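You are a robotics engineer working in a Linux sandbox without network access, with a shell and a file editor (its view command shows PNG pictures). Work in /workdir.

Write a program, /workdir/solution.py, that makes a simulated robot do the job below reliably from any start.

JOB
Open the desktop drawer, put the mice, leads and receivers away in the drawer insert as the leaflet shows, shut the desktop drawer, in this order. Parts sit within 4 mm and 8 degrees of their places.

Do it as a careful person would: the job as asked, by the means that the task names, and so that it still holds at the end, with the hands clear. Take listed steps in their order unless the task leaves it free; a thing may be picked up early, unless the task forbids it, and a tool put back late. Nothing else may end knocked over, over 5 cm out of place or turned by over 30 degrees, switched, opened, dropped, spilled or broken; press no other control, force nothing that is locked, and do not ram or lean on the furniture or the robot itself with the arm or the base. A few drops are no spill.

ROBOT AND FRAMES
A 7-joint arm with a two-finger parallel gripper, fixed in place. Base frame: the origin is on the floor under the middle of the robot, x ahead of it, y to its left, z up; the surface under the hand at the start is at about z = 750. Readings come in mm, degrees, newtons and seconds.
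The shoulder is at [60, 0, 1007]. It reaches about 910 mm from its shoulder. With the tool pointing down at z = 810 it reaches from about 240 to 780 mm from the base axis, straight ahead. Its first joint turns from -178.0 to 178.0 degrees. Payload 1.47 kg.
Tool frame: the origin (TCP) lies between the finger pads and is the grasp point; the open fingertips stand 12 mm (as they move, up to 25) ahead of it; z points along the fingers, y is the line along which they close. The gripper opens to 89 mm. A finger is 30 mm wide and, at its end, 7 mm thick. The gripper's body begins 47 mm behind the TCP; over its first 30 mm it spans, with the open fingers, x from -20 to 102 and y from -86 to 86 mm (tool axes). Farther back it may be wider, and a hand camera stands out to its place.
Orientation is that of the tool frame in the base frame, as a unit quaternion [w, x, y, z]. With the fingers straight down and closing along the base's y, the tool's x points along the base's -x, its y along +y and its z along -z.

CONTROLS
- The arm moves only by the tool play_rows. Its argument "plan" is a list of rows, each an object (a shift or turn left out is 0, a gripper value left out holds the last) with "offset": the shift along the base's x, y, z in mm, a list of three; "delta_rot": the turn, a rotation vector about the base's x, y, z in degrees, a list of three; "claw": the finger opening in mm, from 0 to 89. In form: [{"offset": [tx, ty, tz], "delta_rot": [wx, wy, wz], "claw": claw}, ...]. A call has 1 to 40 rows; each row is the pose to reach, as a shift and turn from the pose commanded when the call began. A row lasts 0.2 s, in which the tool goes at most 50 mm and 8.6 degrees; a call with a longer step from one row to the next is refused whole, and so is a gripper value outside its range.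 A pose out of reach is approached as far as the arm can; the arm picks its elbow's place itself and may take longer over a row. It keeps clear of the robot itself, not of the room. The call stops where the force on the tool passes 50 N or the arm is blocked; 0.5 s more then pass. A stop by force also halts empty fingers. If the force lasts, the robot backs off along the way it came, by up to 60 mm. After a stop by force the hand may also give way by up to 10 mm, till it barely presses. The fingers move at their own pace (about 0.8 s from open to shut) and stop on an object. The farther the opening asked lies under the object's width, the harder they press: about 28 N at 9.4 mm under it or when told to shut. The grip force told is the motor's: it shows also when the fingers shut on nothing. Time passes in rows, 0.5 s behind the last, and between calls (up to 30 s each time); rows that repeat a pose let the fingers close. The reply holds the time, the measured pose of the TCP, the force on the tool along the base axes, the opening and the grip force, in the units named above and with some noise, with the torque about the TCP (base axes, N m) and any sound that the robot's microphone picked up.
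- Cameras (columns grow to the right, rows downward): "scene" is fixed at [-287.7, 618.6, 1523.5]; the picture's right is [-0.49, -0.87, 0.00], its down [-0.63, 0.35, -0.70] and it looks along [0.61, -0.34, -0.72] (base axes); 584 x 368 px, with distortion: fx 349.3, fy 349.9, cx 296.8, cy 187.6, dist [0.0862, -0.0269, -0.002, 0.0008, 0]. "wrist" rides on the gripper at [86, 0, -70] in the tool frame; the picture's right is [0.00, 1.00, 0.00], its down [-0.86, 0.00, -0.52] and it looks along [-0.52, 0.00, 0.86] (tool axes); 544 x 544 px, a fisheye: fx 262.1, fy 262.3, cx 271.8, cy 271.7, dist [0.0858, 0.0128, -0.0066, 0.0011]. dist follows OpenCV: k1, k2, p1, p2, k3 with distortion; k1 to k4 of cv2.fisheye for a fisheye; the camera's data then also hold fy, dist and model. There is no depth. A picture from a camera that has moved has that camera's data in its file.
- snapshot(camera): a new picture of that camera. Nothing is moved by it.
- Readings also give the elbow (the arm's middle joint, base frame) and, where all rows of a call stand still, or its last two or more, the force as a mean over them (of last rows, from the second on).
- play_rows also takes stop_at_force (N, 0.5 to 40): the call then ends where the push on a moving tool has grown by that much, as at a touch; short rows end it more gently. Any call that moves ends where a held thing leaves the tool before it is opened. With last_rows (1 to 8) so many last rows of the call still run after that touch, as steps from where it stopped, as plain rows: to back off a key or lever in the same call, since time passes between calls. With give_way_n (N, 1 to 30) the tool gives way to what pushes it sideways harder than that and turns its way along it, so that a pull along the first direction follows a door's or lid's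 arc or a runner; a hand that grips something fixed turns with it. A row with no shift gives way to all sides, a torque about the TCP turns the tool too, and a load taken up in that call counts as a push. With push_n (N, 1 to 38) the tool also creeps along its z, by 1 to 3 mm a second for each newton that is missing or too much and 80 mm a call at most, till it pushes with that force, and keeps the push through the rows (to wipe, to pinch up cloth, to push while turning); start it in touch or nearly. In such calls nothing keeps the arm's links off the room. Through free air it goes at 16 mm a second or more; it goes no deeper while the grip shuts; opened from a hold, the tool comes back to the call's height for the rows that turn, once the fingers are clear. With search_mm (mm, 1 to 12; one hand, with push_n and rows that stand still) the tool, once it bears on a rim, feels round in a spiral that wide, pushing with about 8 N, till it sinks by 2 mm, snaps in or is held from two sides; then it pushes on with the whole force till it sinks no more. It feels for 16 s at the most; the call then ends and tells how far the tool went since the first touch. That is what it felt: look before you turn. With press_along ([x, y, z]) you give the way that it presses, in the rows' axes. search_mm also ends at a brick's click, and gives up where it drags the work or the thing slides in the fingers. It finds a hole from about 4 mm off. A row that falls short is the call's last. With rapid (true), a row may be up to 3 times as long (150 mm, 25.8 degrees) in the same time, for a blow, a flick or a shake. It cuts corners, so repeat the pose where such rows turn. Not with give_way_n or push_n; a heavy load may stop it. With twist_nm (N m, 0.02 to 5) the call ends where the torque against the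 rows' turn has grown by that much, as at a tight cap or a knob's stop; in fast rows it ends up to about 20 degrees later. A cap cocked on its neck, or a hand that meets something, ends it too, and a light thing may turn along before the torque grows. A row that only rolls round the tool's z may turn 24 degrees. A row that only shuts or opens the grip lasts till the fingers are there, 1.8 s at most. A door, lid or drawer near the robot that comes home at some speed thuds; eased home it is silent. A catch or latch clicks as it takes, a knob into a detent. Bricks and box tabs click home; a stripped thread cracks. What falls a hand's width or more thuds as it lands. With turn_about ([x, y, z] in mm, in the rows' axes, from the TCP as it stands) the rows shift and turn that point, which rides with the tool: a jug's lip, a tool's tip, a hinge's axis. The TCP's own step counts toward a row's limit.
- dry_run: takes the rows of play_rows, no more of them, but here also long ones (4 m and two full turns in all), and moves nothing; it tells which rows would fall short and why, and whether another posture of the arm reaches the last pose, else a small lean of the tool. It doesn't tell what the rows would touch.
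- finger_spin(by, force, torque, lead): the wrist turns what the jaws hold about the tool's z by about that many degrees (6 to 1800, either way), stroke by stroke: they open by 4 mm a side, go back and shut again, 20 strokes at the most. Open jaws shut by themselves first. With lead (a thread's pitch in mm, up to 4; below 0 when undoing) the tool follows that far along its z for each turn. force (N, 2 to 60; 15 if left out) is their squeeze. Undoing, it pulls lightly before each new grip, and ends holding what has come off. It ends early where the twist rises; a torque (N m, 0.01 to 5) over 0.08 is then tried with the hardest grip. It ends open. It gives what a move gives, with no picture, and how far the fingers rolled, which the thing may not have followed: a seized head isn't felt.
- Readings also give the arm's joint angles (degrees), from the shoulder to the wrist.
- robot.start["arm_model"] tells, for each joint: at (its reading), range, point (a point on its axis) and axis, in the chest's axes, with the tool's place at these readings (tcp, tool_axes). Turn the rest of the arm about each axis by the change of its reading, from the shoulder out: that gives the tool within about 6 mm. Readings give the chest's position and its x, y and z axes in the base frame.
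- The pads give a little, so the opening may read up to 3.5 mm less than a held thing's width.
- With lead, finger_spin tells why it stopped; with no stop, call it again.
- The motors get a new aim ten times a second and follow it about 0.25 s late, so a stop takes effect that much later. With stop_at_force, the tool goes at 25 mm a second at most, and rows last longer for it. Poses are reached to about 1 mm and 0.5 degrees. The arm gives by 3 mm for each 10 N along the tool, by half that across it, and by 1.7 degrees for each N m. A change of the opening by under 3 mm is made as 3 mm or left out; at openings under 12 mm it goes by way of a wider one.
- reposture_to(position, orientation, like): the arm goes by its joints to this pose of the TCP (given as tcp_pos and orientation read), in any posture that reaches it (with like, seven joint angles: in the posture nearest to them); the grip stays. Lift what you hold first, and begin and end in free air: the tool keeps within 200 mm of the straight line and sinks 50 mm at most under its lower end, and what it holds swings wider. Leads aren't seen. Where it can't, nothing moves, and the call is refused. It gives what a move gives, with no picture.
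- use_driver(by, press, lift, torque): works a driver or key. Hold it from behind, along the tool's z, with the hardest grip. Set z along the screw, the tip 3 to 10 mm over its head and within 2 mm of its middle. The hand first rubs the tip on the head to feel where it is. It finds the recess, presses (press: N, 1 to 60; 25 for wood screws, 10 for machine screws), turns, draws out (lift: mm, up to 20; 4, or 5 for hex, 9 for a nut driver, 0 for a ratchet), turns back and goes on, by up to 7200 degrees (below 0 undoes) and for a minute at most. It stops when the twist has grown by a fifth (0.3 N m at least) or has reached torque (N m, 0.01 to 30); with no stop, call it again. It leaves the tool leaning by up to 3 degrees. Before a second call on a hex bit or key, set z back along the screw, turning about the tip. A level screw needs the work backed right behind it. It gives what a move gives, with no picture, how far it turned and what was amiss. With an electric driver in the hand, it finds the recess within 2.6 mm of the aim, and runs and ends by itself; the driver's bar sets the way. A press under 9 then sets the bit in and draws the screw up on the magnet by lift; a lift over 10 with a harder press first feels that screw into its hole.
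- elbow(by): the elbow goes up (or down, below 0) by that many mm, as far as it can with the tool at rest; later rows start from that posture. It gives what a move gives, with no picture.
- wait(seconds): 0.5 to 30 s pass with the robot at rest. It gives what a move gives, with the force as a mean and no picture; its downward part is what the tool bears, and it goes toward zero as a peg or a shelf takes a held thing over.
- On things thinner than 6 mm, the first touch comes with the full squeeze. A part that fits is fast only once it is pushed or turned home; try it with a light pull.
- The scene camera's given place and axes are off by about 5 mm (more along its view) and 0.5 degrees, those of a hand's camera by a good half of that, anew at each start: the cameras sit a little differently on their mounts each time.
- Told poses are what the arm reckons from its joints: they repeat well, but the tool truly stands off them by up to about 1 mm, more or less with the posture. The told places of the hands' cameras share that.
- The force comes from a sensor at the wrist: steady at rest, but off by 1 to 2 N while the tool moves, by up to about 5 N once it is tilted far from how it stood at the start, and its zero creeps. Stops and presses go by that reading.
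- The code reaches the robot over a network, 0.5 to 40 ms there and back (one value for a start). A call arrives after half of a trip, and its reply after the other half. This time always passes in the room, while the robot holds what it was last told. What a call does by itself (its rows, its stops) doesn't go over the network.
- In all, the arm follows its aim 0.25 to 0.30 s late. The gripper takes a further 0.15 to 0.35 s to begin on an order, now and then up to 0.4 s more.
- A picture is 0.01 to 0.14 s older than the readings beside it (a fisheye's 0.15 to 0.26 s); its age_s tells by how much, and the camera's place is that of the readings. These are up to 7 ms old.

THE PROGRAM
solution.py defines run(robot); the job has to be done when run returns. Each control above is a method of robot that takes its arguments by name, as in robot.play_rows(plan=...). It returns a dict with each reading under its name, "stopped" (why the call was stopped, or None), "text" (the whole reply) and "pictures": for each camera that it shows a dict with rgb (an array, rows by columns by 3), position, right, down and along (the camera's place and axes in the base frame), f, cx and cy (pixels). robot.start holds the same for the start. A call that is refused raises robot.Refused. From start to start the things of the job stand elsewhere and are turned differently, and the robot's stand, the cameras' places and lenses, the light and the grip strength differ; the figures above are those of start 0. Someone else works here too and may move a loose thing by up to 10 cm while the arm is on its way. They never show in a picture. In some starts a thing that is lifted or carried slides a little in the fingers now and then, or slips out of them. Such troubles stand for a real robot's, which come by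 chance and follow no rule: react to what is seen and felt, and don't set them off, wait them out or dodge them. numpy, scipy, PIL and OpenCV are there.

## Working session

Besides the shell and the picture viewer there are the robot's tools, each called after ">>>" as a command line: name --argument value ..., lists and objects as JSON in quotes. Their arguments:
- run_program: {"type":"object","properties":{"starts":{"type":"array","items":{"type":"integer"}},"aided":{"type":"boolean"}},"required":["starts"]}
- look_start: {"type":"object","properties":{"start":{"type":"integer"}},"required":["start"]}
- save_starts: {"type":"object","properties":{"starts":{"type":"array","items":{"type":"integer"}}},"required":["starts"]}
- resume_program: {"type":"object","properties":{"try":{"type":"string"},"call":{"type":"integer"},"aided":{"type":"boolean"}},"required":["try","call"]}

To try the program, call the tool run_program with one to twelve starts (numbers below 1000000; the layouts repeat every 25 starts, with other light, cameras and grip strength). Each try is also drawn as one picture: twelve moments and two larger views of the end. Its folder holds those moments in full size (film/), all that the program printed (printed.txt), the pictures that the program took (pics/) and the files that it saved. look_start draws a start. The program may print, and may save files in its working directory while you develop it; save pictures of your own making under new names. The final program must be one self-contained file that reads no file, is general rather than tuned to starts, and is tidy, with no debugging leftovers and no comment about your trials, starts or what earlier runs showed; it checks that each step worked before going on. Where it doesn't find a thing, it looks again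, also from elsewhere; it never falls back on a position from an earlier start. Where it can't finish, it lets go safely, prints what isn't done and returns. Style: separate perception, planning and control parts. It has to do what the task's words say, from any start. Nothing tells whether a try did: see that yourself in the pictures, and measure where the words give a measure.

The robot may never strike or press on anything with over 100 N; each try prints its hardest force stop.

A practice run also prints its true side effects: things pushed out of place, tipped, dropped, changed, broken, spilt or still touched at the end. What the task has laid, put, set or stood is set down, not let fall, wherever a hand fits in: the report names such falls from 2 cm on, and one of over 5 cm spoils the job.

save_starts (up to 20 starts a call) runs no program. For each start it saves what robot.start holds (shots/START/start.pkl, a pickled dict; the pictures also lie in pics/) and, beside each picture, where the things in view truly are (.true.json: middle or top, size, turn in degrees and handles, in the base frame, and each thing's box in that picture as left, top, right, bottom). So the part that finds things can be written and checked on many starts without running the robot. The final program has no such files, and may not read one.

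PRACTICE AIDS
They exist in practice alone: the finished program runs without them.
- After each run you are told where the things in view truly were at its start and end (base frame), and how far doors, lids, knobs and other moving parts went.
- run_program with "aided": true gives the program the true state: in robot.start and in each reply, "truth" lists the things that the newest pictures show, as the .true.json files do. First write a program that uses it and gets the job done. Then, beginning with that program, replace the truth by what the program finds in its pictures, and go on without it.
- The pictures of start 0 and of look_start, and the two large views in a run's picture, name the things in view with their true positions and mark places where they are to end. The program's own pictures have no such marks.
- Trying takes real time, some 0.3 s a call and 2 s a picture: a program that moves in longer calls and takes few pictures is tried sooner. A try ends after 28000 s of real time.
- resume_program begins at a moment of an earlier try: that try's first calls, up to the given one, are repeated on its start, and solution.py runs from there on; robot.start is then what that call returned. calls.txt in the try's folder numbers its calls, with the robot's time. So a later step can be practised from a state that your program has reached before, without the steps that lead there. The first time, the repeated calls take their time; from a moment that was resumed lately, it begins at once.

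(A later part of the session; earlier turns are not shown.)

```bash
cd /workdir; wc -l src/*.py; cat dev/build.sh
```

```text
  124 src/a_geometry.py
   64 src/b0_shapes.py
  247 src/b1_models.py
  121 src/c1_vision.py
  109 src/c2_cabinet.py
  197 src/c3_things.py
  323 src/d_planning.py
  134 src/e_control.py
  278 src/f_skills.py
  107 src/g_job.py
 1704 total
#!/bin/bash
cd /workdir; cat src/*.py > solution.py; [ "$1" = final ] || cat dev/hook.py >> solution.py; python -m py_compile solution.py && wc -l solution.py
```

```bash
cd /workdir; cat src/a_geometry.py src/b0_shapes.py src/b1_models.py
```

```text
"""Open a desktop drawer, put mice, leads and receivers into its insert, and shut it.

The parts are geometry, models of the things, perception, planning, control and the job.
Units are mm, degrees and newtons. A pose is a 4x4 matrix, in the robot's base frame unless
its name says otherwise.
"""
import functools
import itertools
from dataclasses import dataclass, field, replace

import cv2
import numpy as np
from scipy import ndimage
from scipy.spatial.transform import Rotation

# ======================================================================================
# Geometry
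# ======================================================================================

IDENTITY = np.eye(4)


def shift(x=0.0, y=0.0, z=0.0):
    pose = np.eye(4)
    pose[:3, 3] = x, y, z
    return pose


def displacement(vector):
    """The pose for a shift (first three values) and a rotation vector (last three)."""
    pose = shift(*vector[:3])
    pose[:3, :3] = cv2.Rodrigues(np.radians(np.array(vector[3:], float)))[0]
    return pose


def turn(x=0.0, y=0.0, z=0.0):
    return displacement((0, 0, 0, x, y, z))


def inverse(pose):
    return np.linalg.inv(pose)


def apply(pose, points):
    return np.asarray(points, float) @ pose[:3, :3].T + pose[:3, 3]


def difference(start, goal):
    """Shift and rotation vector, along the base axes, that lead from start to goal."""
    rotation = Rotation.from_matrix(goal[:3, :3] @ start[:3, :3].T)
    return goal[:3, 3] - start[:3, 3], rotation.as_rotvec(degrees=True)


def nudged(pose, way, spin):
    """The pose after a shift and a turn about its own origin, both along the base axes."""
    return shift(*pose[:3, 3] + way) @ turn(*spin) @ shift(*-pose[:3, 3]) @ pose


def gap(start, goal):
    """Distance and angle between two poses."""
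    return tuple(float(np.linalg.norm(part)) for part in difference(start, goal))


def bearing(vector):
    return float(np.degrees(np.arctan2(vector[1], vector[0])))


def wrap(angle):
    return (angle + 180) % 360 - 180


def unit(vectors):
    return vectors / np.maximum(np.linalg.norm(vectors, axis=-1, keepdims=True), 1e-9)


def grid(*axes):
    """All combinations of the axes' values, one point a row."""
    return np.stack(np.meshgrid(*axes, indexing="ij"), -1).reshape(-1, len(axes)).astype(float)


def resample(corners, step):
    """Points at even steps along a polyline, and its direction at each."""
    corners = np.asarray(corners, float)
    run = np.r_[0, np.cumsum(np.linalg.norm(np.diff(corners, axis=0), axis=1))]
    count = max(2, round(run[-1] / step))
    marks = (np.arange(count) + 0.5) * run[-1] / count
    before, points, after = (np.stack([np.interp(marks + d, run, c) for c in corners.T], 1)
                             for d in (-step / 4, 0, step / 4))
    return points, unit(after - before)


class Box:
    """A cuboid, given by its x, y and z ranges in some frame."""

    def __init__(self, x, y, z, frame=IDENTITY):
        self.ranges = np.sort(np.array([x, y, z], float))
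        self.frame = frame
        self.half = np.ptp(self.ranges, axis=1) / 2
        self.pose = frame @ shift(*self.ranges.mean(1))
        self.to_local = inverse(self.pose)

    def placed(self, pose):
        return Box(*self.ranges, pose @ self.frame)

    def grown(self, margin):
        return Box(*(self.ranges + (-margin, margin)), self.frame)

    def distance(self, points):
        """Distance of each point from the box, negative inside it."""
        beyond = np.abs(apply(self.to_local, points)) - self.half
        return np.linalg.norm(np.maximum(beyond, 0), axis=-1) + np.minimum(beyond.max(-1), 0)

    def hides(self, eye, points):
        """Whether the box lies between the eye and each point."""
        start = apply(self.to_local, eye)
        way = apply(self.to_local, points) - start + 1e-9
        low, high = (-self.half - start) / way, (self.half - start) / way
        enter, leave = np.minimum(low, high).max(-1), np.maximum(low, high).min(-1)
        return (enter < leave) & (enter < 1) & (leave > 0)

    def surface(self, step=np.inf):
        """Points on the faces, no farther apart than step."""
        points = grid(*(np.linspace(-h, h, 2 + int(2 * h / step)) for h in self.half))
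        return apply(self.pose, points[np.isclose(np.abs(points), self.half).any(1)])


# ======================================================================================
# Models: shapes, the hand, the cabinet and the things
# ======================================================================================

# An edge's contrast weighs the change of red, green and blue from its left to its right side.
DARK_LEFT = (1 / 3, 1 / 3, 1 / 3)
MUCH_DARKER_LEFT = (0.14, 0.14, 0.14)  # too little weight for the soft rim of a shadow
LIGHT_LEFT = (-1 / 3, -1 / 3, -1 / 3)
BLUE_LEFT = (1, 0, -1)
GREY_LEFT = (-1, 0, 0.6)  # with blue or black on the right


@dataclass
class Edges:
    points: np.ndarray
    tangents: np.ndarray
    contrast: np.ndarray

    @staticmethod
    def line(corners, contrast, step):
        points, tangents = resample(corners, step)
        return Edges(points, tangents, np.tile(np.array(contrast, float), (len(points), 1)))

    @staticmethod
    def joined(parts):
        return Edges(*(np.concatenate([getattr(part, name) for part in parts])
                       for name in ("points", "tangents", "contrast")))


def with_mirror_image(corners, contrast):
    """A line and its counterpart on the other side of the plane x = 0."""
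    return [(corners, contrast), (np.multiply(corners, (-1, 1, 1))[::-1], contrast)]


def dark_line(corners):
    """The two edges of a thin dark line that runs straight as seen from above."""
    left = 0.6 * unit(np.cross((0, 0, 1), np.subtract(corners[-1], corners[0])))
    return [(corners - left, DARK_LEFT), ((corners + left)[::-1], DARK_LEFT)]


class Shape:
    """What shows of a thing in a picture: fixed lines, and the outlines of its convex bodies."""

    def __init__(self, lines=(), bodies=(), step=4.0):
        self.lines = [Edges.line(corners, contrast, step) for corners, contrast in lines]
        self.bodies = list(bodies)
        self.step = step

    def edges(self, eye):
        outlines = [Edges.line(self.outline(points, eye), contrast, self.step)
                    for points, contrast in self.bodies]
        return Edges.joined(self.lines + outlines)

    @staticmethod
    def outline(points, eye):
        """The closed outline of a convex body as seen from the eye, with the body on its left."""
        along = unit(points.mean(0) - eye)
        right = unit(np.cross(along, np.eye(3)[np.abs(along).argmin()]))
        rays = (points - eye) @ np.stack([right, np.cross(along, right), along], 1)
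        hull = cv2.convexHull((1000 * rays[:, :2] / rays[:, 2:]).astype(np.float32),
                              clockwise=True, returnPoints=False).ravel()
        return points[np.r_[hull, hull[0]]]


def loft(rings, power, taper=0.0):
    """Points on a stack of rounded rings, each given as height, half width, rear and front."""
    angles = np.linspace(0, 2 * np.pi, 40, endpoint=False)
    x, y = (np.sign(v) * np.abs(v) ** (2 / power) for v in (np.cos(angles), np.sin(angles)))
    return np.vstack([np.c_[half * x * (1 - taper * y), rear + (front - rear) * (y + 1) / 2,
                            np.full(len(x), z)] for z, half, rear, front in rings])


def rounded_rectangle(x, y, width, length, radius):
    """A closed outline in the plane z = 0, anticlockwise."""
    points = []
    for quarter, (sx, sy) in enumerate(((1, 1), (-1, 1), (-1, -1), (1, -1))):
        for angle in np.radians(90 * quarter + np.linspace(0, 90, 6)):
            points.append((x + sx * (width / 2 - radius) + radius * np.cos(angle),
                           y + sy * (length / 2 - radius) + radius * np.sin(angle), 0))
    return np.array(points + points[:1])


# ---- The hand, in the tool frame

FULL_OPENING = 89.0
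FINGER_HALF_WIDTH = 15.0
CAMERA = (86.0, 0.0, -70.0)
HAND_BODY = Box((-25, 25), (-52, 52), (-150, -47))
HAND_FITTINGS = [Box((25, 108), (-16, 16), (-100, -65)),     # camera and bracket
                 Box((-57, -25), (-17, 17), (-122, -82)),    # connector
                 Box((-45, 45), (-45, 45), (-290, -110))]    # wrist
# Edges of one half of the open hand, as the hand's camera sees them.
HAND_EDGES = [([(-11.1, -44.4, 11.2), (10.2, -44.35, 11.15)], DARK_LEFT),
              ([(-15.05, -44.45, -21.0), (-14.95, -44.4, 7.6)], DARK_LEFT),
              ([(15.2, -46.5, 10.45), (15.25, -50.1, 10.4)], DARK_LEFT),
              ([(15.25, -51.45, 7.45), (15.15, -51.55, -4.9)], DARK_LEFT),
              ([(7.25, -65.35, -34.55), (7.1, -73.25, -42.25)], DARK_LEFT),
              ([(24.4, -28.0, -46.4), (22.8, -37.8, -46.85), (23.0, -42.9, -48.85),
                (22.85, -46.35, -51.05), (22.3, -48.55, -53.4), (22.8, -49.0, -57.0),
                (21.9, -50.6, -67.15)], LIGHT_LEFT)]


def fingertip_reach(opening):
    """How far the fingertips stand ahead of the TCP; they swing on links 55 mm long."""
    return float(np.sqrt(55 ** 2 - (opening / 2 - 9) ** 2) - 30)


def finger_boxes(opening):
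    boxes = []
    for side in (IDENTITY, turn(z=180)):
        tip = side @ shift(0, opening / 2, fingertip_reach(opening))
        boxes += [Box((-FINGER_HALF_WIDTH, FINGER_HALF_WIDTH), (0, 7), (-42, 0), tip),
                  Box((-12, 12), (7, 12), (-42, -9), tip),
                  Box((-14, 14), (-7, 40), (-8, 8), tip @ shift(0, 8, -44) @ turn(x=-45)),
                  Box((-14, 14), (-8, 43), (-100, -66), tip)]
    return boxes


# ---- The things. Each has its origin under its middle and is gripped across its x.


@dataclass(frozen=True, eq=False)
class Kind:
    name: str
    size: tuple
    body: np.ndarray    # points whose convex hull makes its outline
    light: bool         # lighter than the desk
    grip_height: float  # of the fingertips over its underside
    play: float = 2.0   # how far off it may be and still go into its place
    probes: int = 5     # at so many spots it is tried there

    def box(self, pose=IDENTITY):
        width, length, height = self.size
        return Box((-width / 2, width / 2), (-length / 2, length / 2), (0, height), pose)


MOUSE_RINGS = [(7, 28.2, -50.6, 50), (18, 28, -49.7, 48.9), (24, 25.6, -44.2, 40.6),
               (28, 21.2, -30.2, 18), (31.5, 8, -12, 6)]
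MOUSE_SEAMS = [[(-25, 0.7, 24.3), (-22, 0.7, 27.2), (-16, 0.7, 30), (-7, 0.7, 31.6),
                (7, 0.7, 31.6), (16, 0.7, 30), (22, 0.7, 27.2), (25, 0.7, 24.3)],
               [(0, 3, 31.8), (0, 12, 31.2)], [(0, 40, 24.3), (0, 46, 20.6)]]
MOUSE_WELL = [(0, 13.9, 30.7), (3.5, 15.4, 30.5), (4.3, 17, 30.6), (4.3, 34.3, 27), (3.5, 36.6, 25.2),
              (0, 38.4, 24.4)]  # its right half
MOUSE_WHEEL = [(3, 20, 30.5), (3, 34, 28)]  # its right side
LEAD_RINGS = [(1, 9.8, -39.5, 39.5), (4, 10.5, -39.8, 39.8), (13, 10.2, -40, 40),
              (16, 6.9, -38.6, 38.6)]
LEAD_BAND = [(8, 7.5, 17), (-8, 7.5, 17)]
LEAD_PLUG_SIDE = [(2.3, -27, 14), (2.3, -10, 14)]
LEAD_PLUG = [(0, y, 15.5) for y in range(-25, -11, 2)]  # the silver one
RECEIVER_RINGS = [(11, 7.9, -3.9, 3.9), (32, 7.9, -3.9, 3.9), (33, 7, -3, 3)]
PLUG_LENGTH = 11.0

WHITE_MOUSE = Kind("white mouse", (56, 100, 32), loft(MOUSE_RINGS, 3, 0.04), True, 10)
BLACK_MOUSE = Kind("black mouse", (56, 100, 32),
                   loft([(1, 27, -49.5, 49)] + MOUSE_RINGS, 3, 0.04), False, 10)
LEAD = Kind("lead", (26, 82, 17), loft(LEAD_RINGS, 4.8), False, 7)
RECEIVER = Kind("receiver", (16, 8, 33), loft(RECEIVER_RINGS, 8), True, 19, 0.55, 13)
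STAND = Kind("receiver stand", (40, 90, 20), Box((-20, 20), (-45, 45), (0, 20)).surface(), False, 4)
MICE = (WHITE_MOUSE, BLACK_MOUSE)
STOWING_ORDER = (WHITE_MOUSE, BLACK_MOUSE, LEAD, RECEIVER)
STAND_SLOTS = [shift(0, y, 20 - PLUG_LENGTH) @ turn(z=90) for y in (-22, 22)]


@dataclass(eq=False)
class Thing:
    kind: Kind
    pose: np.ndarray

    @property
    def box(self):
        return self.kind.box(self.pose)

    @property
    def middle(self):
        return self.box.pose[:3, 3]


# ---- The leaflet: a sheet that leans back. Its origin is the middle of its lower edge.

SHEET = turn(x=60)
SHEET_SIZE = (420, 300)
LEAFLET_DARK_DRAWINGS = [[(57.5, 45.5), (194, 45.5), (194, 89.5), (57.5, 89.5)],
                         [(-94, 70.5), (34.5, 44), (44, 77.5), (-82.5, 102.5)],
                         [(-197, 190), (-111.5, 172.5), (-106, 194.5), (-191, 211.5)]]
LEAFLET_PALE_DRAWINGS = [[(-197, 57.5), (-111, 40), (-105, 62.5), (-190, 79.5)],
                         [(105, 188), (190, 170.5), (196, 193), (111, 209.5)],
                         [(-100, 165), (0, 146), (0, 197), (-100, 215)],
                         [(0, 164), (99, 146), (99, 200), (0, 214)]]
LEAFLET_MICE = [(90, 59), (114, 59), (138, 59), (161.5, 59)]  # in the view from above

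# ---- The cabinet. Its origin is on the desk under the middle of the shut drawer's front;
#      x points to the right and y to the back.

DESK_HEIGHT = 750.0
DESK_STRIP = ((-560, 560), (-355, 80))  # the part of the desk that is searched, in x and y
HALF_FRONT = 262.0
CABINET_TOP = 88.0
DRAWER_TRAVEL = 165.0
HANDLE = (0.0, -31.0, 55.0)
HANDLE_THICKNESS = 10.0
LEAFLET_FOOT = shift(0, 25, CABINET_TOP)
INSERT = shift(0, 95, 27)  # the middle of its top face, with the drawer shut
INSERT_SIZE = (477, 152)
MOUSE_POCKETS = [shift(x, -4.8, -9) for x in (-126, -42, 42, 126)]
LEAD_POCKETS = [shift(x, 16.2, -6.5) for x in (-198, 198)]
RECEIVER_SLOTS = [shift(x, -47.9, -PLUG_LENGTH) for x in (-198, 198)]


@dataclass
class Cabinet:
    pose: np.ndarray
    leaflet: np.ndarray
    opened: float = 0.0

    @property
    def drawer(self):
        return self.pose @ shift(y=-self.opened)

    @property
    def insert(self):
        return self.drawer @ INSERT

    def at(self, x, y, z):
        return apply(self.pose, (x, y, z))

    def with_insert_at(self, insert):
        """The cabinet as it must stand for its insert to have this pose."""
        opened = self.opened - (inverse(self.insert) @ insert)[1, 3]
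        return Cabinet(insert @ inverse(INSERT) @ shift(y=opened), self.leaflet, opened)

    def carcass_boxes(self):
        width, height = SHEET_SIZE
        return [Box((-HALF_FRONT, HALF_FRONT), (20, 260), (0, CABINET_TOP), self.pose),
                Box((-width / 2, width / 2), (0, height), (-20, 0), self.leaflet @ SHEET)]

    def front_box(self):
        return Box((-HALF_FRONT, HALF_FRONT), (0, 18), (0, CABINET_TOP - 1), self.drawer)

    def handle_boxes(self):
        return [Box(x, y, (50, 60), self.drawer)
                for x, y in (((-53, 53), (-36, -26)), ((-53, -43), (-26, 0)), ((43, 53), (-26, 0)))]

    def tray_boxes(self):
        return [Box(x, y, (0, top), self.drawer)
                for x, y, top in (((-248, -239), (18, 181), 39), ((239, 248), (18, 181), 39),
                                  ((-248, 248), (173, 181), 39), ((-239, 239), (18, 173), 27))]

    def boxes(self):
        return self.carcass_boxes() + [self.front_box()] + self.handle_boxes() + self.tray_boxes()


@dataclass(eq=False)
class Place:
    kind: Kind
    local: np.ndarray  # in the insert's frame
    filled: bool = False

    @property
    def depth(self):
        return -self.local[2, 3]


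@dataclass
class World:
    """What is known: the cabinet, the places in its insert, and the things that are not in one."""

    cabinet: Cabinet
    places: list
    loose: list = field(default_factory=list)
    maps: list = field(default_factory=list)  # of the desk

    def pose_of(self, place):
        return self.cabinet.insert @ place.local

    def empty_places(self, kind):
        return [place for place in self.places if place.kind is kind and not place.filled]

    def all_loose(self, kind):
        return [thing for thing in self.loose if thing.kind is kind]

    def things(self):
        return self.loose + [Thing(p.kind, self.pose_of(p)) for p in self.places if p.filled]

    def riders(self, thing):
        """The receivers that move along with the thing, if that is their stand."""
        return [other for other in self.all_loose(RECEIVER)
                if thing.kind is STAND and thing.box.distance(other.pose[:3, 3]) < 0]

    def without(self, thing):
        gone = [thing, *self.riders(thing)]
        return replace(self, loose=[other for other in self.loose if other not in gone])

    def with_drawer_open(self):
        return replace(self, cabinet=replace(self.cabinet, opened=DRAWER_TRAVEL))

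    def moved(self, thing, pose):
        """The thing, and after it its riders, as they would be with the thing at this pose."""
        return [Thing(part.kind, pose @ inverse(thing.pose) @ part.pose)
                for part in (thing, *self.riders(thing))]

    def is_bare(self, points):
        return np.any([surface.shows_bare(points) for surface in self.maps], axis=0).all()


def places_for(mice):
    """The insert's places, for these kinds of mice from left to right."""
    return ([Place(kind, pocket) for kind, pocket in zip(mice, MOUSE_POCKETS)]
            + [Place(LEAD, pocket) for pocket in LEAD_POCKETS]
            + [Place(RECEIVER, slot) for slot in RECEIVER_SLOTS])
```

```bash
cd /workdir; cat src/c1_vision.py src/c2_cabinet.py src/c3_things.py
```

```text
# ======================================================================================
# Perception: pictures, and fitting a shape's edges to them
# ======================================================================================


def told_camera_pose(picture):
    axes = np.stack([picture["right"], picture["down"], picture["along"]], axis=1)
    pose = shift(*picture["position"])
    pose[:3, :3] = Rotation.from_matrix(axes).as_matrix()
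    return pose


class View:
    """A picture, the pose of its camera, and the boxes that block its sight."""

    def __init__(self, picture, pose, blinds=()):
        self.picture = picture
        self.rgb = np.asarray(picture["rgb"], np.float32)
        self.pose = pose
        self.eye = pose[:3, 3]
        self.to_camera = inverse(pose)
        self.blinds = list(blinds)
        self.fisheye = picture.get("model") == "fisheye"
        self.centre = np.array([picture["cx"], picture["cy"]])
        self.focal = np.array([picture["f"], picture.get("fy", picture["f"])])

    def project(self, points):
        x, y, z = np.moveaxis(apply(self.to_camera, points), -1, 0)
        k = self.picture.get("dist", (0,) * 5)
        if self.fisheye:
            radius = np.hypot(x, y) + 1e-9
            angle = np.arctan2(radius, z)
            scale = angle * np.polyval([k[3], k[2], k[1], k[0], 1], angle ** 2) / radius
            plane = x * scale, y * scale
        else:
            x, y = (np.clip(c / np.maximum(z, 1), -1.5, 1.5) for c in (x, y))
            r2 = x * x + y * y
            scale = np.polyval([k[4], k[1], k[0], 1], r2)
            plane = (x * scale + 2 * k[2] * x * y + k[3] * (r2 + 2 * x * x),
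                     y * scale + 2 * k[3] * x * y + k[2] * (r2 + 2 * y * y))
        return np.stack(plane, -1) * self.focal + self.centre

    def colours(self, pixels):
        """The picture's colour at each of a set of pixel positions."""
        flat = np.asarray(pixels, np.float32).reshape(-1, 2)
        rows = np.resize(flat, (len(flat) // 1024 + 1, 1024, 2))
        values = cv2.remap(self.rgb, rows, None, cv2.INTER_CUBIC, borderMode=cv2.BORDER_REPLICATE)
        return values.reshape(-1, 3)[:len(flat)].reshape(*np.shape(pixels)[:-1], 3)

    def sees(self, points, blinds=()):
        pixels = self.project(points)
        height, width = self.rgb.shape[:2]
        seen = ((pixels > 3) & (pixels < (width - 4, height - 4))).all(-1)
        if self.fisheye:
            seen &= np.linalg.norm(pixels - self.centre, axis=-1) < 0.57 * width
        for box in (*self.blinds, *blinds):
            seen &= ~box.hides(self.eye, points)
        return seen


@dataclass
class Fit:
    pose: np.ndarray
    support: float  # share of the visible edge points that lie on an edge of the picture
    seen: float     # share of the shape's edge points that are visible


def edge_candidates(view, pixels, normals, contrast, reach):
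    """Offsets along each normal at which the picture has an edge, and each edge's weight."""
    steps = np.arange(-reach - 1, reach + 1.1, 0.5)
    line = pixels[:, None] + normals[:, None] * steps[:, None]
    aside = normals[:, None, ::-1] * (1, -1)
    profile = sum(view.colours(line + k * aside) for k in (-1, 0, 1)) / 3
    slope = profile[:, 2:] - profile[:, :-2]
    strength = (slope * contrast[:, None]).sum(-1)
    before, middle, after = strength[:, :-2], strength[:, 1:-1], strength[:, 2:]
    peak = (middle > before) & (middle >= after) & (middle > 0)
    fine = 0.25 * (before - after) / np.minimum(before - 2 * middle + after, -1e-6)
    relative = middle / (profile[:, 2:-2].mean(-1) + 30)
    return steps[2:-2] + fine * peak, peak * np.minimum(relative / 0.06, 3) ** 2


def observe(edges, pose, view, reach, blinds):
    """For each visible edge point: how it moves in the picture with the pose, and its candidates."""
    seen = view.sees(apply(pose, edges.points), blinds)
    points, contrast = edges.points[seen], edges.contrast[seen]
    pixels = view.project(apply(pose, points))
    tangents = unit(view.project(apply(pose, points + 0.1 * edges.tangents[seen])) - pixels)
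    normals = tangents[:, ::-1] * (-1, 1)
    moved = [view.project(apply(pose @ displacement(step), points)) for step in np.eye(6) * 0.01]
    rates = np.stack([((m - pixels) * normals).sum(1) / 0.01 for m in moved], 1)
    return rates, *edge_candidates(view, pixels, normals, contrast, reach), seen


def fit_shape(shape, pose, views, freedom, reach=12, blinds=()):
    """Move a shape so that its edges lie on those in the views.

    freedom holds the expected errors of the pose along and about the shape's own axes (0 holds
    one fixed); reach is how far, in pixels, an edge may lie from where the pose puts it.
    """
    freedom = np.array(freedom, float)
    change, support, seen = np.zeros(6), np.zeros(1), np.zeros(1)
    for span in (reach, max(reach // 2, 3), 3):
        now = pose @ displacement(change * freedom)
        parts = [observe(shape.edges(apply(inverse(now), view.eye)), now, view, span, blinds)
                 for view in views]
        rates, offsets, weights, seen = (np.concatenate(part) for part in zip(*parts))
        if len(rates) < 8:
            return Fit(pose, 0.0, 0.0)
        rates, step = rates * freedom, np.zeros(6)
        for spread in np.geomspace(span * 0.6, 0.7, 8):
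            likely = weights * np.exp(-0.5 * ((offsets - (rates @ step)[:, None]) / spread) ** 2)
            total = likely.sum(1)
            target = (likely * offsets).sum(1) / (total + 1e-9)
            support = total / (total + 0.5)
            weighted = rates.T * support / spread ** 2
            step = np.linalg.solve(weighted @ rates + np.eye(6), weighted @ target - change)
        change += step
    return Fit(pose @ displacement(change * freedom), float(support.mean()), float(seen.mean()))


# ---- The hand's camera


def find_camera_mount(pictures, told_mount):
    """The camera's pose in the tool frame, from where the open hand shows in its pictures."""
    to_camera = inverse(told_mount)
    lines = [(apply(to_camera, half), contrast) for corners, contrast in HAND_EDGES
             for half in (corners, np.multiply(corners, (1, -1, 1))[::-1])]
    blend = dict(pictures[0], rgb=np.mean([picture["rgb"] for picture in pictures], axis=0))
    shape, views = Shape(lines, step=1.5), [View(blend, IDENTITY)]
    fits = [fit_shape(shape, shift(z=z), views, (2, 2, 5, 0.25, 0.25, 0.25), reach=24)
            for z in (0, -5, 5)]
    best = max(fits, key=lambda fit: fit.support)
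    return told_mount @ inverse(best.pose) if best.support > 0.7 else None


# ---- The leaflet and the cabinet


def on_sheet(points):
    return apply(SHEET, np.c_[np.asarray(points, float), np.zeros(len(points))])


def leaflet_pattern():
    """Points spread over the sheet, and how light each of them is."""
    width, height = SHEET_SIZE
    image = np.ones((height, width), np.float32)
    for drawings, tone in ((LEAFLET_DARK_DRAWINGS, 0.3), (LEAFLET_PALE_DRAWINGS, 0.65)):
        for corners in drawings:
            cv2.fillPoly(image, [np.add(corners, (width / 2, 0)).astype(np.int32)], tone)
    image = cv2.GaussianBlur(image, (0, 0), 7)
    points = grid(np.arange(-190, 191, 20), np.arange(14, 230, 18))
    return on_sheet(points), image[points[:, 1].astype(int), points[:, 0].astype(int) + width // 2]


def guess_leaflet(view):
    """The pose at which the leaflet's pattern matches the view best, and how well, from 0 to 1."""
    points, tones = leaflet_pattern()
    soft = View(dict(view.picture, rgb=cv2.GaussianBlur(view.rgb, (0, 0), 2)), view.pose, view.blinds)

    def match(places):
        cos, sin = np.cos(np.radians(places[:, 2:])), np.sin(np.radians(places[:, 2:]))
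        world = np.stack(np.broadcast_arrays(
            places[:, :1] + cos * points[:, 0] - sin * points[:, 1],
            places[:, 1:2] + sin * points[:, 0] + cos * points[:, 1],
            DESK_HEIGHT + CABINET_TOP + points[:, 2]), -1)
        seen = soft.sees(world)
        share = seen / np.maximum(seen.sum(1, keepdims=True), 1)
        grey = soft.colours(soft.project(world)).mean(-1)
        a, b = (v - (v * share).sum(1, keepdims=True) for v in (grey, tones))
        spread = ((a * a * share).sum(1) + 30) * ((b * b * share).sum(1) + 1e-3)
        return (a * b * share).sum(1) / np.sqrt(spread) * np.minimum(seen.mean(1) / 0.7, 1)

    spots = grid(*[np.arange(-1000, 1001, 18)] * 2)
    spots = spots[np.abs(np.linalg.norm(spots, axis=1) - 720) < 200]
    spots = spots[view.sees(np.c_[spots, np.full(len(spots), DESK_HEIGHT + 2 * CABINET_TOP)])]
    if not len(spots):
        return IDENTITY, 0.0
    facing = np.degrees(np.arctan2(spots[:, 1], spots[:, 0])) - 90
    rounds = [np.c_[spots, facing + askew] for askew in range(-24, 25, 6)]
    places = np.vstack(rounds)[np.argsort(np.concatenate([match(r) for r in rounds]))[-12:]]
    for step in (8, 4, 2):
        places = (places[:, None] + grid(*[(-step, 0, step)] * 3) * (1, 1, 0.3)).reshape(-1, 3)
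        places = places[np.argsort(match(places))[-12:]]
    x, y, yaw = places[-1]
    return shift(x, y, DESK_HEIGHT + CABINET_TOP) @ turn(z=yaw), float(match(places[-1:])[0])


def fit_leaflet(pose, views):
    drawings = LEAFLET_DARK_DRAWINGS + LEAFLET_PALE_DRAWINGS[:2]
    shape = Shape([(on_sheet(corners + corners[:1]), DARK_LEFT) for corners in drawings], step=6)
    fits = [fit_shape(shape, pose @ shift(x, y), views, (15, 15, 0, 0, 0, 3), reach=16)
            for x, y in ((0, 0), (-15, 0), (15, 0), (0, -15), (0, 15))]
    best = max(fits, key=lambda fit: fit.support)
    return best.pose if best.support > 0.65 else None


def read_leaflet(pose, view):
    """The kinds of mice from left to right, as the leaflet's view from above shows them."""
    patches = np.array([apply(pose, on_sheet(grid((-3, 0, 3), (-3, 0, 3)) + spot))
                        for spot in LEAFLET_MICE])
    if not view.sees(patches).all():
        return None
    tones = view.colours(view.project(patches)).mean((1, 2))
    order = np.sort(tones)
    if order[2] < 1.4 * order[1]:
        return None
    return [WHITE_MOUSE if tone > order[1] else BLACK_MOUSE for tone in tones]


def front_shape():
    """The shut cabinet's front: panel, seam, sides and handle."""
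    w, top = HALF_FRONT - 0.5, CABINET_TOP - 1
    _, y, z = HANDLE
    ring = [(4.5 * np.cos(a), 4.5 * np.sin(a)) for a in np.radians(np.arange(0, 360, 30))]
    bar = np.array([(x, y + a, z + b) for x in (-48, 48) for a, b in ring])
    outline = [(-w, 130, top), (-w, 1, top), (-w, 1, 1), (w, 1, 1), (w, 1, top), (w, 130, top)]
    return Shape([(outline, LIGHT_LEFT), ([(w, 18.5, top), (-w, 18.5, top)], LIGHT_LEFT)],
                 [(bar, LIGHT_LEFT)], step=5)


def fit_cabinet(guess, views):
    """The pose of the shut cabinet, from a guess that may be some centimetres off."""
    fits = [fit_shape(front_shape(), guess @ shift(x, y), views, (10, 6, 0, 0, 0, 2), reach=8)
            for x, y in grid(np.arange(-45, 46, 15), (0, -10))]
    best = max(fits, key=lambda fit: fit.support)
    return best.pose if best.support > 0.5 else None


# ---- The things

FLAT = np.array([1, 1, 0, 0, 0, 2])  # the freedom of a thing that lies flat on a known surface
END_FOR_END = turn(z=180)


@functools.lru_cache(maxsize=None)
def shape_of(kind, backdrop):
    """The kind's edges in front of the "desk" or the blue "insert"."""
    lines = []
    if kind in MICE:
        lines = with_mirror_image(MOUSE_WELL, DARK_LEFT) + sum(map(dark_line, MOUSE_SEAMS), [])
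    if kind is BLACK_MOUSE:
        lines += with_mirror_image(MOUSE_WHEEL, LIGHT_LEFT)
    if kind is LEAD:
        lines = [(LEAD_BAND, BLUE_LEFT)] + with_mirror_image(LEAD_PLUG_SIDE, LIGHT_LEFT)
        lines += [(apply(END_FOR_END, corners), contrast) for corners, contrast in lines]
    outline = LIGHT_LEFT if kind.light else MUCH_DARKER_LEFT if backdrop == "desk" else GREY_LEFT
    return Shape(lines, [(kind.body, outline)], step=1.5 if kind is RECEIVER else 3)


def grey_at(view, pose, points):
    return view.colours(view.project(apply(pose, points))).mean(-1)


def blueness(colours):
    return (colours[..., 2] - colours[..., 0]) / (colours.mean(-1) + 15)


def heading_evidence(kind, pose, view):
    """Above 0 where the mouse's wheel or the lead's silver plug is at the end that the pose says."""
    def mark(candidate):
        if kind is LEAD:
            across = np.array(LEAD_PLUG)[:, None] + grid((-1.5, 0, 1.5), [0], [0])
            return grey_at(view, candidate, across).max(1).mean()
        along = np.linspace(*MOUSE_WHEEL, 7) * (0, 1, 1)
        across = grey_at(view, candidate, along[:, None] + grid(np.arange(-9, 9.1, 1.5), [0], [0]))
        profile = across.mean(0)
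        return np.abs(profile - np.linspace(profile[0], profile[-1], len(profile))).max() + 3

    if kind not in (*MICE, LEAD) or not view.sees(apply(pose, grid([0], (-25, 25), [kind.size[2]]))).all():
        return 0.0
    return float(np.log((mark(pose) + 1) / (mark(pose @ END_FOR_END) + 1)))


def fit_thing(kind, pose, views, error, backdrop="desk", blinds=(), freedom=FLAT):
    """Fit a thing whose pose is known to about error mm, and find which way round it lies."""
    nearest = min(np.linalg.norm(view.eye - pose[:3, 3]) / view.focal[0] for view in views)
    reach = int(np.clip(2 * error / nearest, 4, 24))
    shape = shape_of(kind, backdrop)
    offsets = [(0, 0), (-1, 0), (1, 0), (0, -1), (0, 1)] if error > 4 else [(0, 0)]
    fit = max((fit_shape(shape, pose @ shift(error * x) @ turn(z=1.5 * error * yaw), views,
                         freedom * error, reach, blinds) for x, yaw in offsets),
              key=lambda fit: fit.support)
    if sum(heading_evidence(kind, fit.pose, view) for view in views) < -0.1:
        fit = fit_shape(shape, fit.pose @ END_FOR_END, views, freedom * error, reach, blinds)
    return fit


class SurfaceMap:
    """The desk or the insert as one view shows it, drawn from above."""

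    STEP = 2.5

    def __init__(self, view, frame, ranges, backdrop, blinds):
        self.view, self.frame, self.backdrop = view, frame, backdrop
        self.origin = np.array(ranges)[:, 0]
        axes = [np.arange(low, high, self.STEP) for low, high in ranges]
        points = apply(frame, grid(*axes, [14])).reshape(*map(len, axes), 3)
        self.seen = view.sees(points, blinds) & (unit(view.eye - points)[..., 2] > 0.55)
        colours = view.colours(view.project(points)).clip(0, 255)
        colours[~self.seen] = np.median(colours[self.seen], axis=0) if self.seen.any() else 128
        if backdrop == "desk":
            ground = cv2.medianBlur(colours.astype(np.uint8), 81).astype(np.float32)
            tone = colours[..., :2].mean(-1) / (ground[..., :2].mean(-1) + 1)
            self.light = np.clip((tone - 1) / 0.35, 0, 1)
            self.dark = np.clip((0.85 - ndimage.grey_opening(tone, 7)) / 0.5, 0, 1)
        else:
            blue = blueness(colours) > np.median(blueness(colours))
            ground = np.median(colours[blue], axis=0) if blue.any() else np.ones(3)
            foreign = np.clip(3 * (0.85 - blueness(colours) / max(blueness(ground), 0.1)), 0, 1)
            bright = colours[..., 0] > 1.2 * ground[2]
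            self.light, self.dark = foreign * bright, foreign * ~bright

    def cells(self, points):
        cells = (apply(inverse(self.frame), points)[..., :2] - self.origin) / self.STEP
        return tuple(np.moveaxis(np.clip(cells.round(), 0, np.subtract(self.seen.shape, 1)), -1, 0)
                     .astype(int))

    def shows_bare(self, points):
        cells = self.cells(points)
        return self.seen[cells] & (np.maximum(self.light, self.dark)[cells] < 0.5)

    def patches(self, width, length, light, least):
        """Poses at which a patch of this size stands out from what is around it, best first."""
        seen = self.seen.astype(np.float32)
        strength = ((self.light if light else self.dark) * seen).astype(np.float32)
        side = np.arange(-26, 27) * self.STEP
        spots, yaws, scores = grid(side, side, [0]), np.arange(0, 180, 15), []
        for yaw in yaws:
            x, y, _ = np.abs(apply(turn(z=-yaw), spots)).T
            beyond = np.maximum(x - width / 2, y - length / 2).reshape(len(side), -1)
            means = []
            for part in (beyond < -2, (beyond > 4) & (beyond < 12)):
                kernel = (part / part.sum()).astype(np.float32)
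                share, total = (cv2.filter2D(m, -1, kernel, borderType=cv2.BORDER_CONSTANT)
                                for m in (seen, strength))
                means.append(total / np.maximum(share, 0.8 if not means else 0.3))
            scores.append(means[0] - means[1])
        best = np.max(scores, axis=0)
        peaks = np.argwhere((best == ndimage.maximum_filter(best, 13)) & (best > least))
        return [self.frame @ shift(*(self.origin + peak * self.STEP))
                @ turn(z=yaws[np.argmax([score[tuple(peak)] for score in scores])])
                for peak in sorted(peaks, key=lambda peak: -best[tuple(peak)])[:6]]


def has_marks(kind, pose, views):
    """Whether a lead shows its blue band and a mouse its wheel, in any of the views."""
    if kind in MICE:
        return max(heading_evidence(kind, pose, view) for view in views) > 0.25
    if kind is LEAD:
        def band(view):
            colours = view.colours(view.project(apply(pose, grid((-6, 0, 6), (-30, 0, 30), [16]))))
            blue = blueness(colours.reshape(3, 3, 3).mean(0))
            return blue[1] - max(blue[0], blue[2])
        return max(map(band, views)) > 0.15
    return True


def overlap(first, second):
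    """Whether two things would take up the same room."""
    return first.box.distance(second.middle) < 4 or second.box.distance(first.middle) < 4


def find_things(maps, blinds):
    """All mice, leads and stands that lie flat on the mapped surface."""
    views, backdrop, found = [surface.view for surface in maps], maps[0].backdrop, []
    for kind, width in ((WHITE_MOUSE, 54), (BLACK_MOUSE, 54), (LEAD, 22), (STAND, 40)):
        tried = []
        for surface in maps:
            for pose in surface.patches(width, kind.size[1] - 4, kind.light, 0.25):
                if any(gap(pose, done)[0] < 15 for done in tried):
                    continue
                showing = [m.view for m in maps if m.seen[m.cells(pose[:3, 3])]] or views
                fit = fit_thing(kind, pose, showing, 6, backdrop, blinds)
                if fit.support > 0.5 and fit.seen > 0.4 and has_marks(kind, fit.pose, showing):
                    tried.append(fit.pose)
                    found.append((fit.support, Thing(kind, fit.pose)))
    things = []
    for _, thing in sorted(found, key=lambda entry: -entry[0]):
        if not any(overlap(thing, other) for other in things):
            things.append(thing)
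    return things


def receivers_in(stand, views):
    """The receivers that stand in the slots of the stand."""
    def stands_out(slot, view):
        head = grey_at(view, slot, grid((-4, 0, 4), [0], [31]))
        deck = grey_at(view, stand.pose, grid((-15, 15), (-35, 0, 35), [20]))
        return np.log(np.median(head) / np.median(deck))

    found = []
    for slot in (stand.pose @ slot for slot in STAND_SLOTS):
        head = apply(slot, [(0, 0, 33)])
        showing = [view for view in views if view.sees(head)[0]]
        if showing and stands_out(slot, max(showing, key=lambda v: unit(v.eye - head)[0, 2])) > 0.35:
            found.append(Thing(RECEIVER, slot))
    return found


def insert_shape():
    width, length = INSERT_SIZE
    holes = [rounded_rectangle(*pocket[:2, 3], *size) for pockets, size in
             ((MOUSE_POCKETS, (61, 105, 20)), (LEAD_POCKETS, (30.4, 86, 7))) for pocket in pockets]
    shape = Shape([(hole, DARK_LEFT) for hole in holes], step=2.5)
    shape.lines += [Edges.line(rounded_rectangle(*slot[:2, 3], 12.8, 5.2, 0.2), DARK_LEFT, 1.2)
                    for slot in RECEIVER_SLOTS]
    return shape


def fit_insert(pose, views, error, blinds):
    return fit_shape(insert_shape(), pose, views, (error, error, 0, 0, 0, error / 6), 4 + 3 * error, blinds)


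def fit_held(kind, tool, hold, view):
    """The tool's pose in the frame of the thing that it holds, which may have slid from hold."""
    across = np.abs(hold[:3, 1])
    freedom = np.r_[np.array([0.7, 0.7, 2]) - 0.4 * across, 0.5 + across]
    expected, shape = tool @ inverse(hold), shape_of(kind, "insert")
    lengthwise = (0,) if kind is RECEIVER else (0, -7, 7, -14, 14, -21, 21)
    fits = [(fit_shape(shape, shift(z=-slide) @ expected @ shift(y=y), [view], freedom * (1 + abs(y) / 7), 8),
             0.05 * bool(y) + 0.01 * bool(slide)) for y in lengthwise for slide in (0, 5)]
    best, _ = max(fits, key=lambda entry: entry[0].support - entry[1])
    return inverse(best.pose) @ tool if best.support > 0.35 else hold
```

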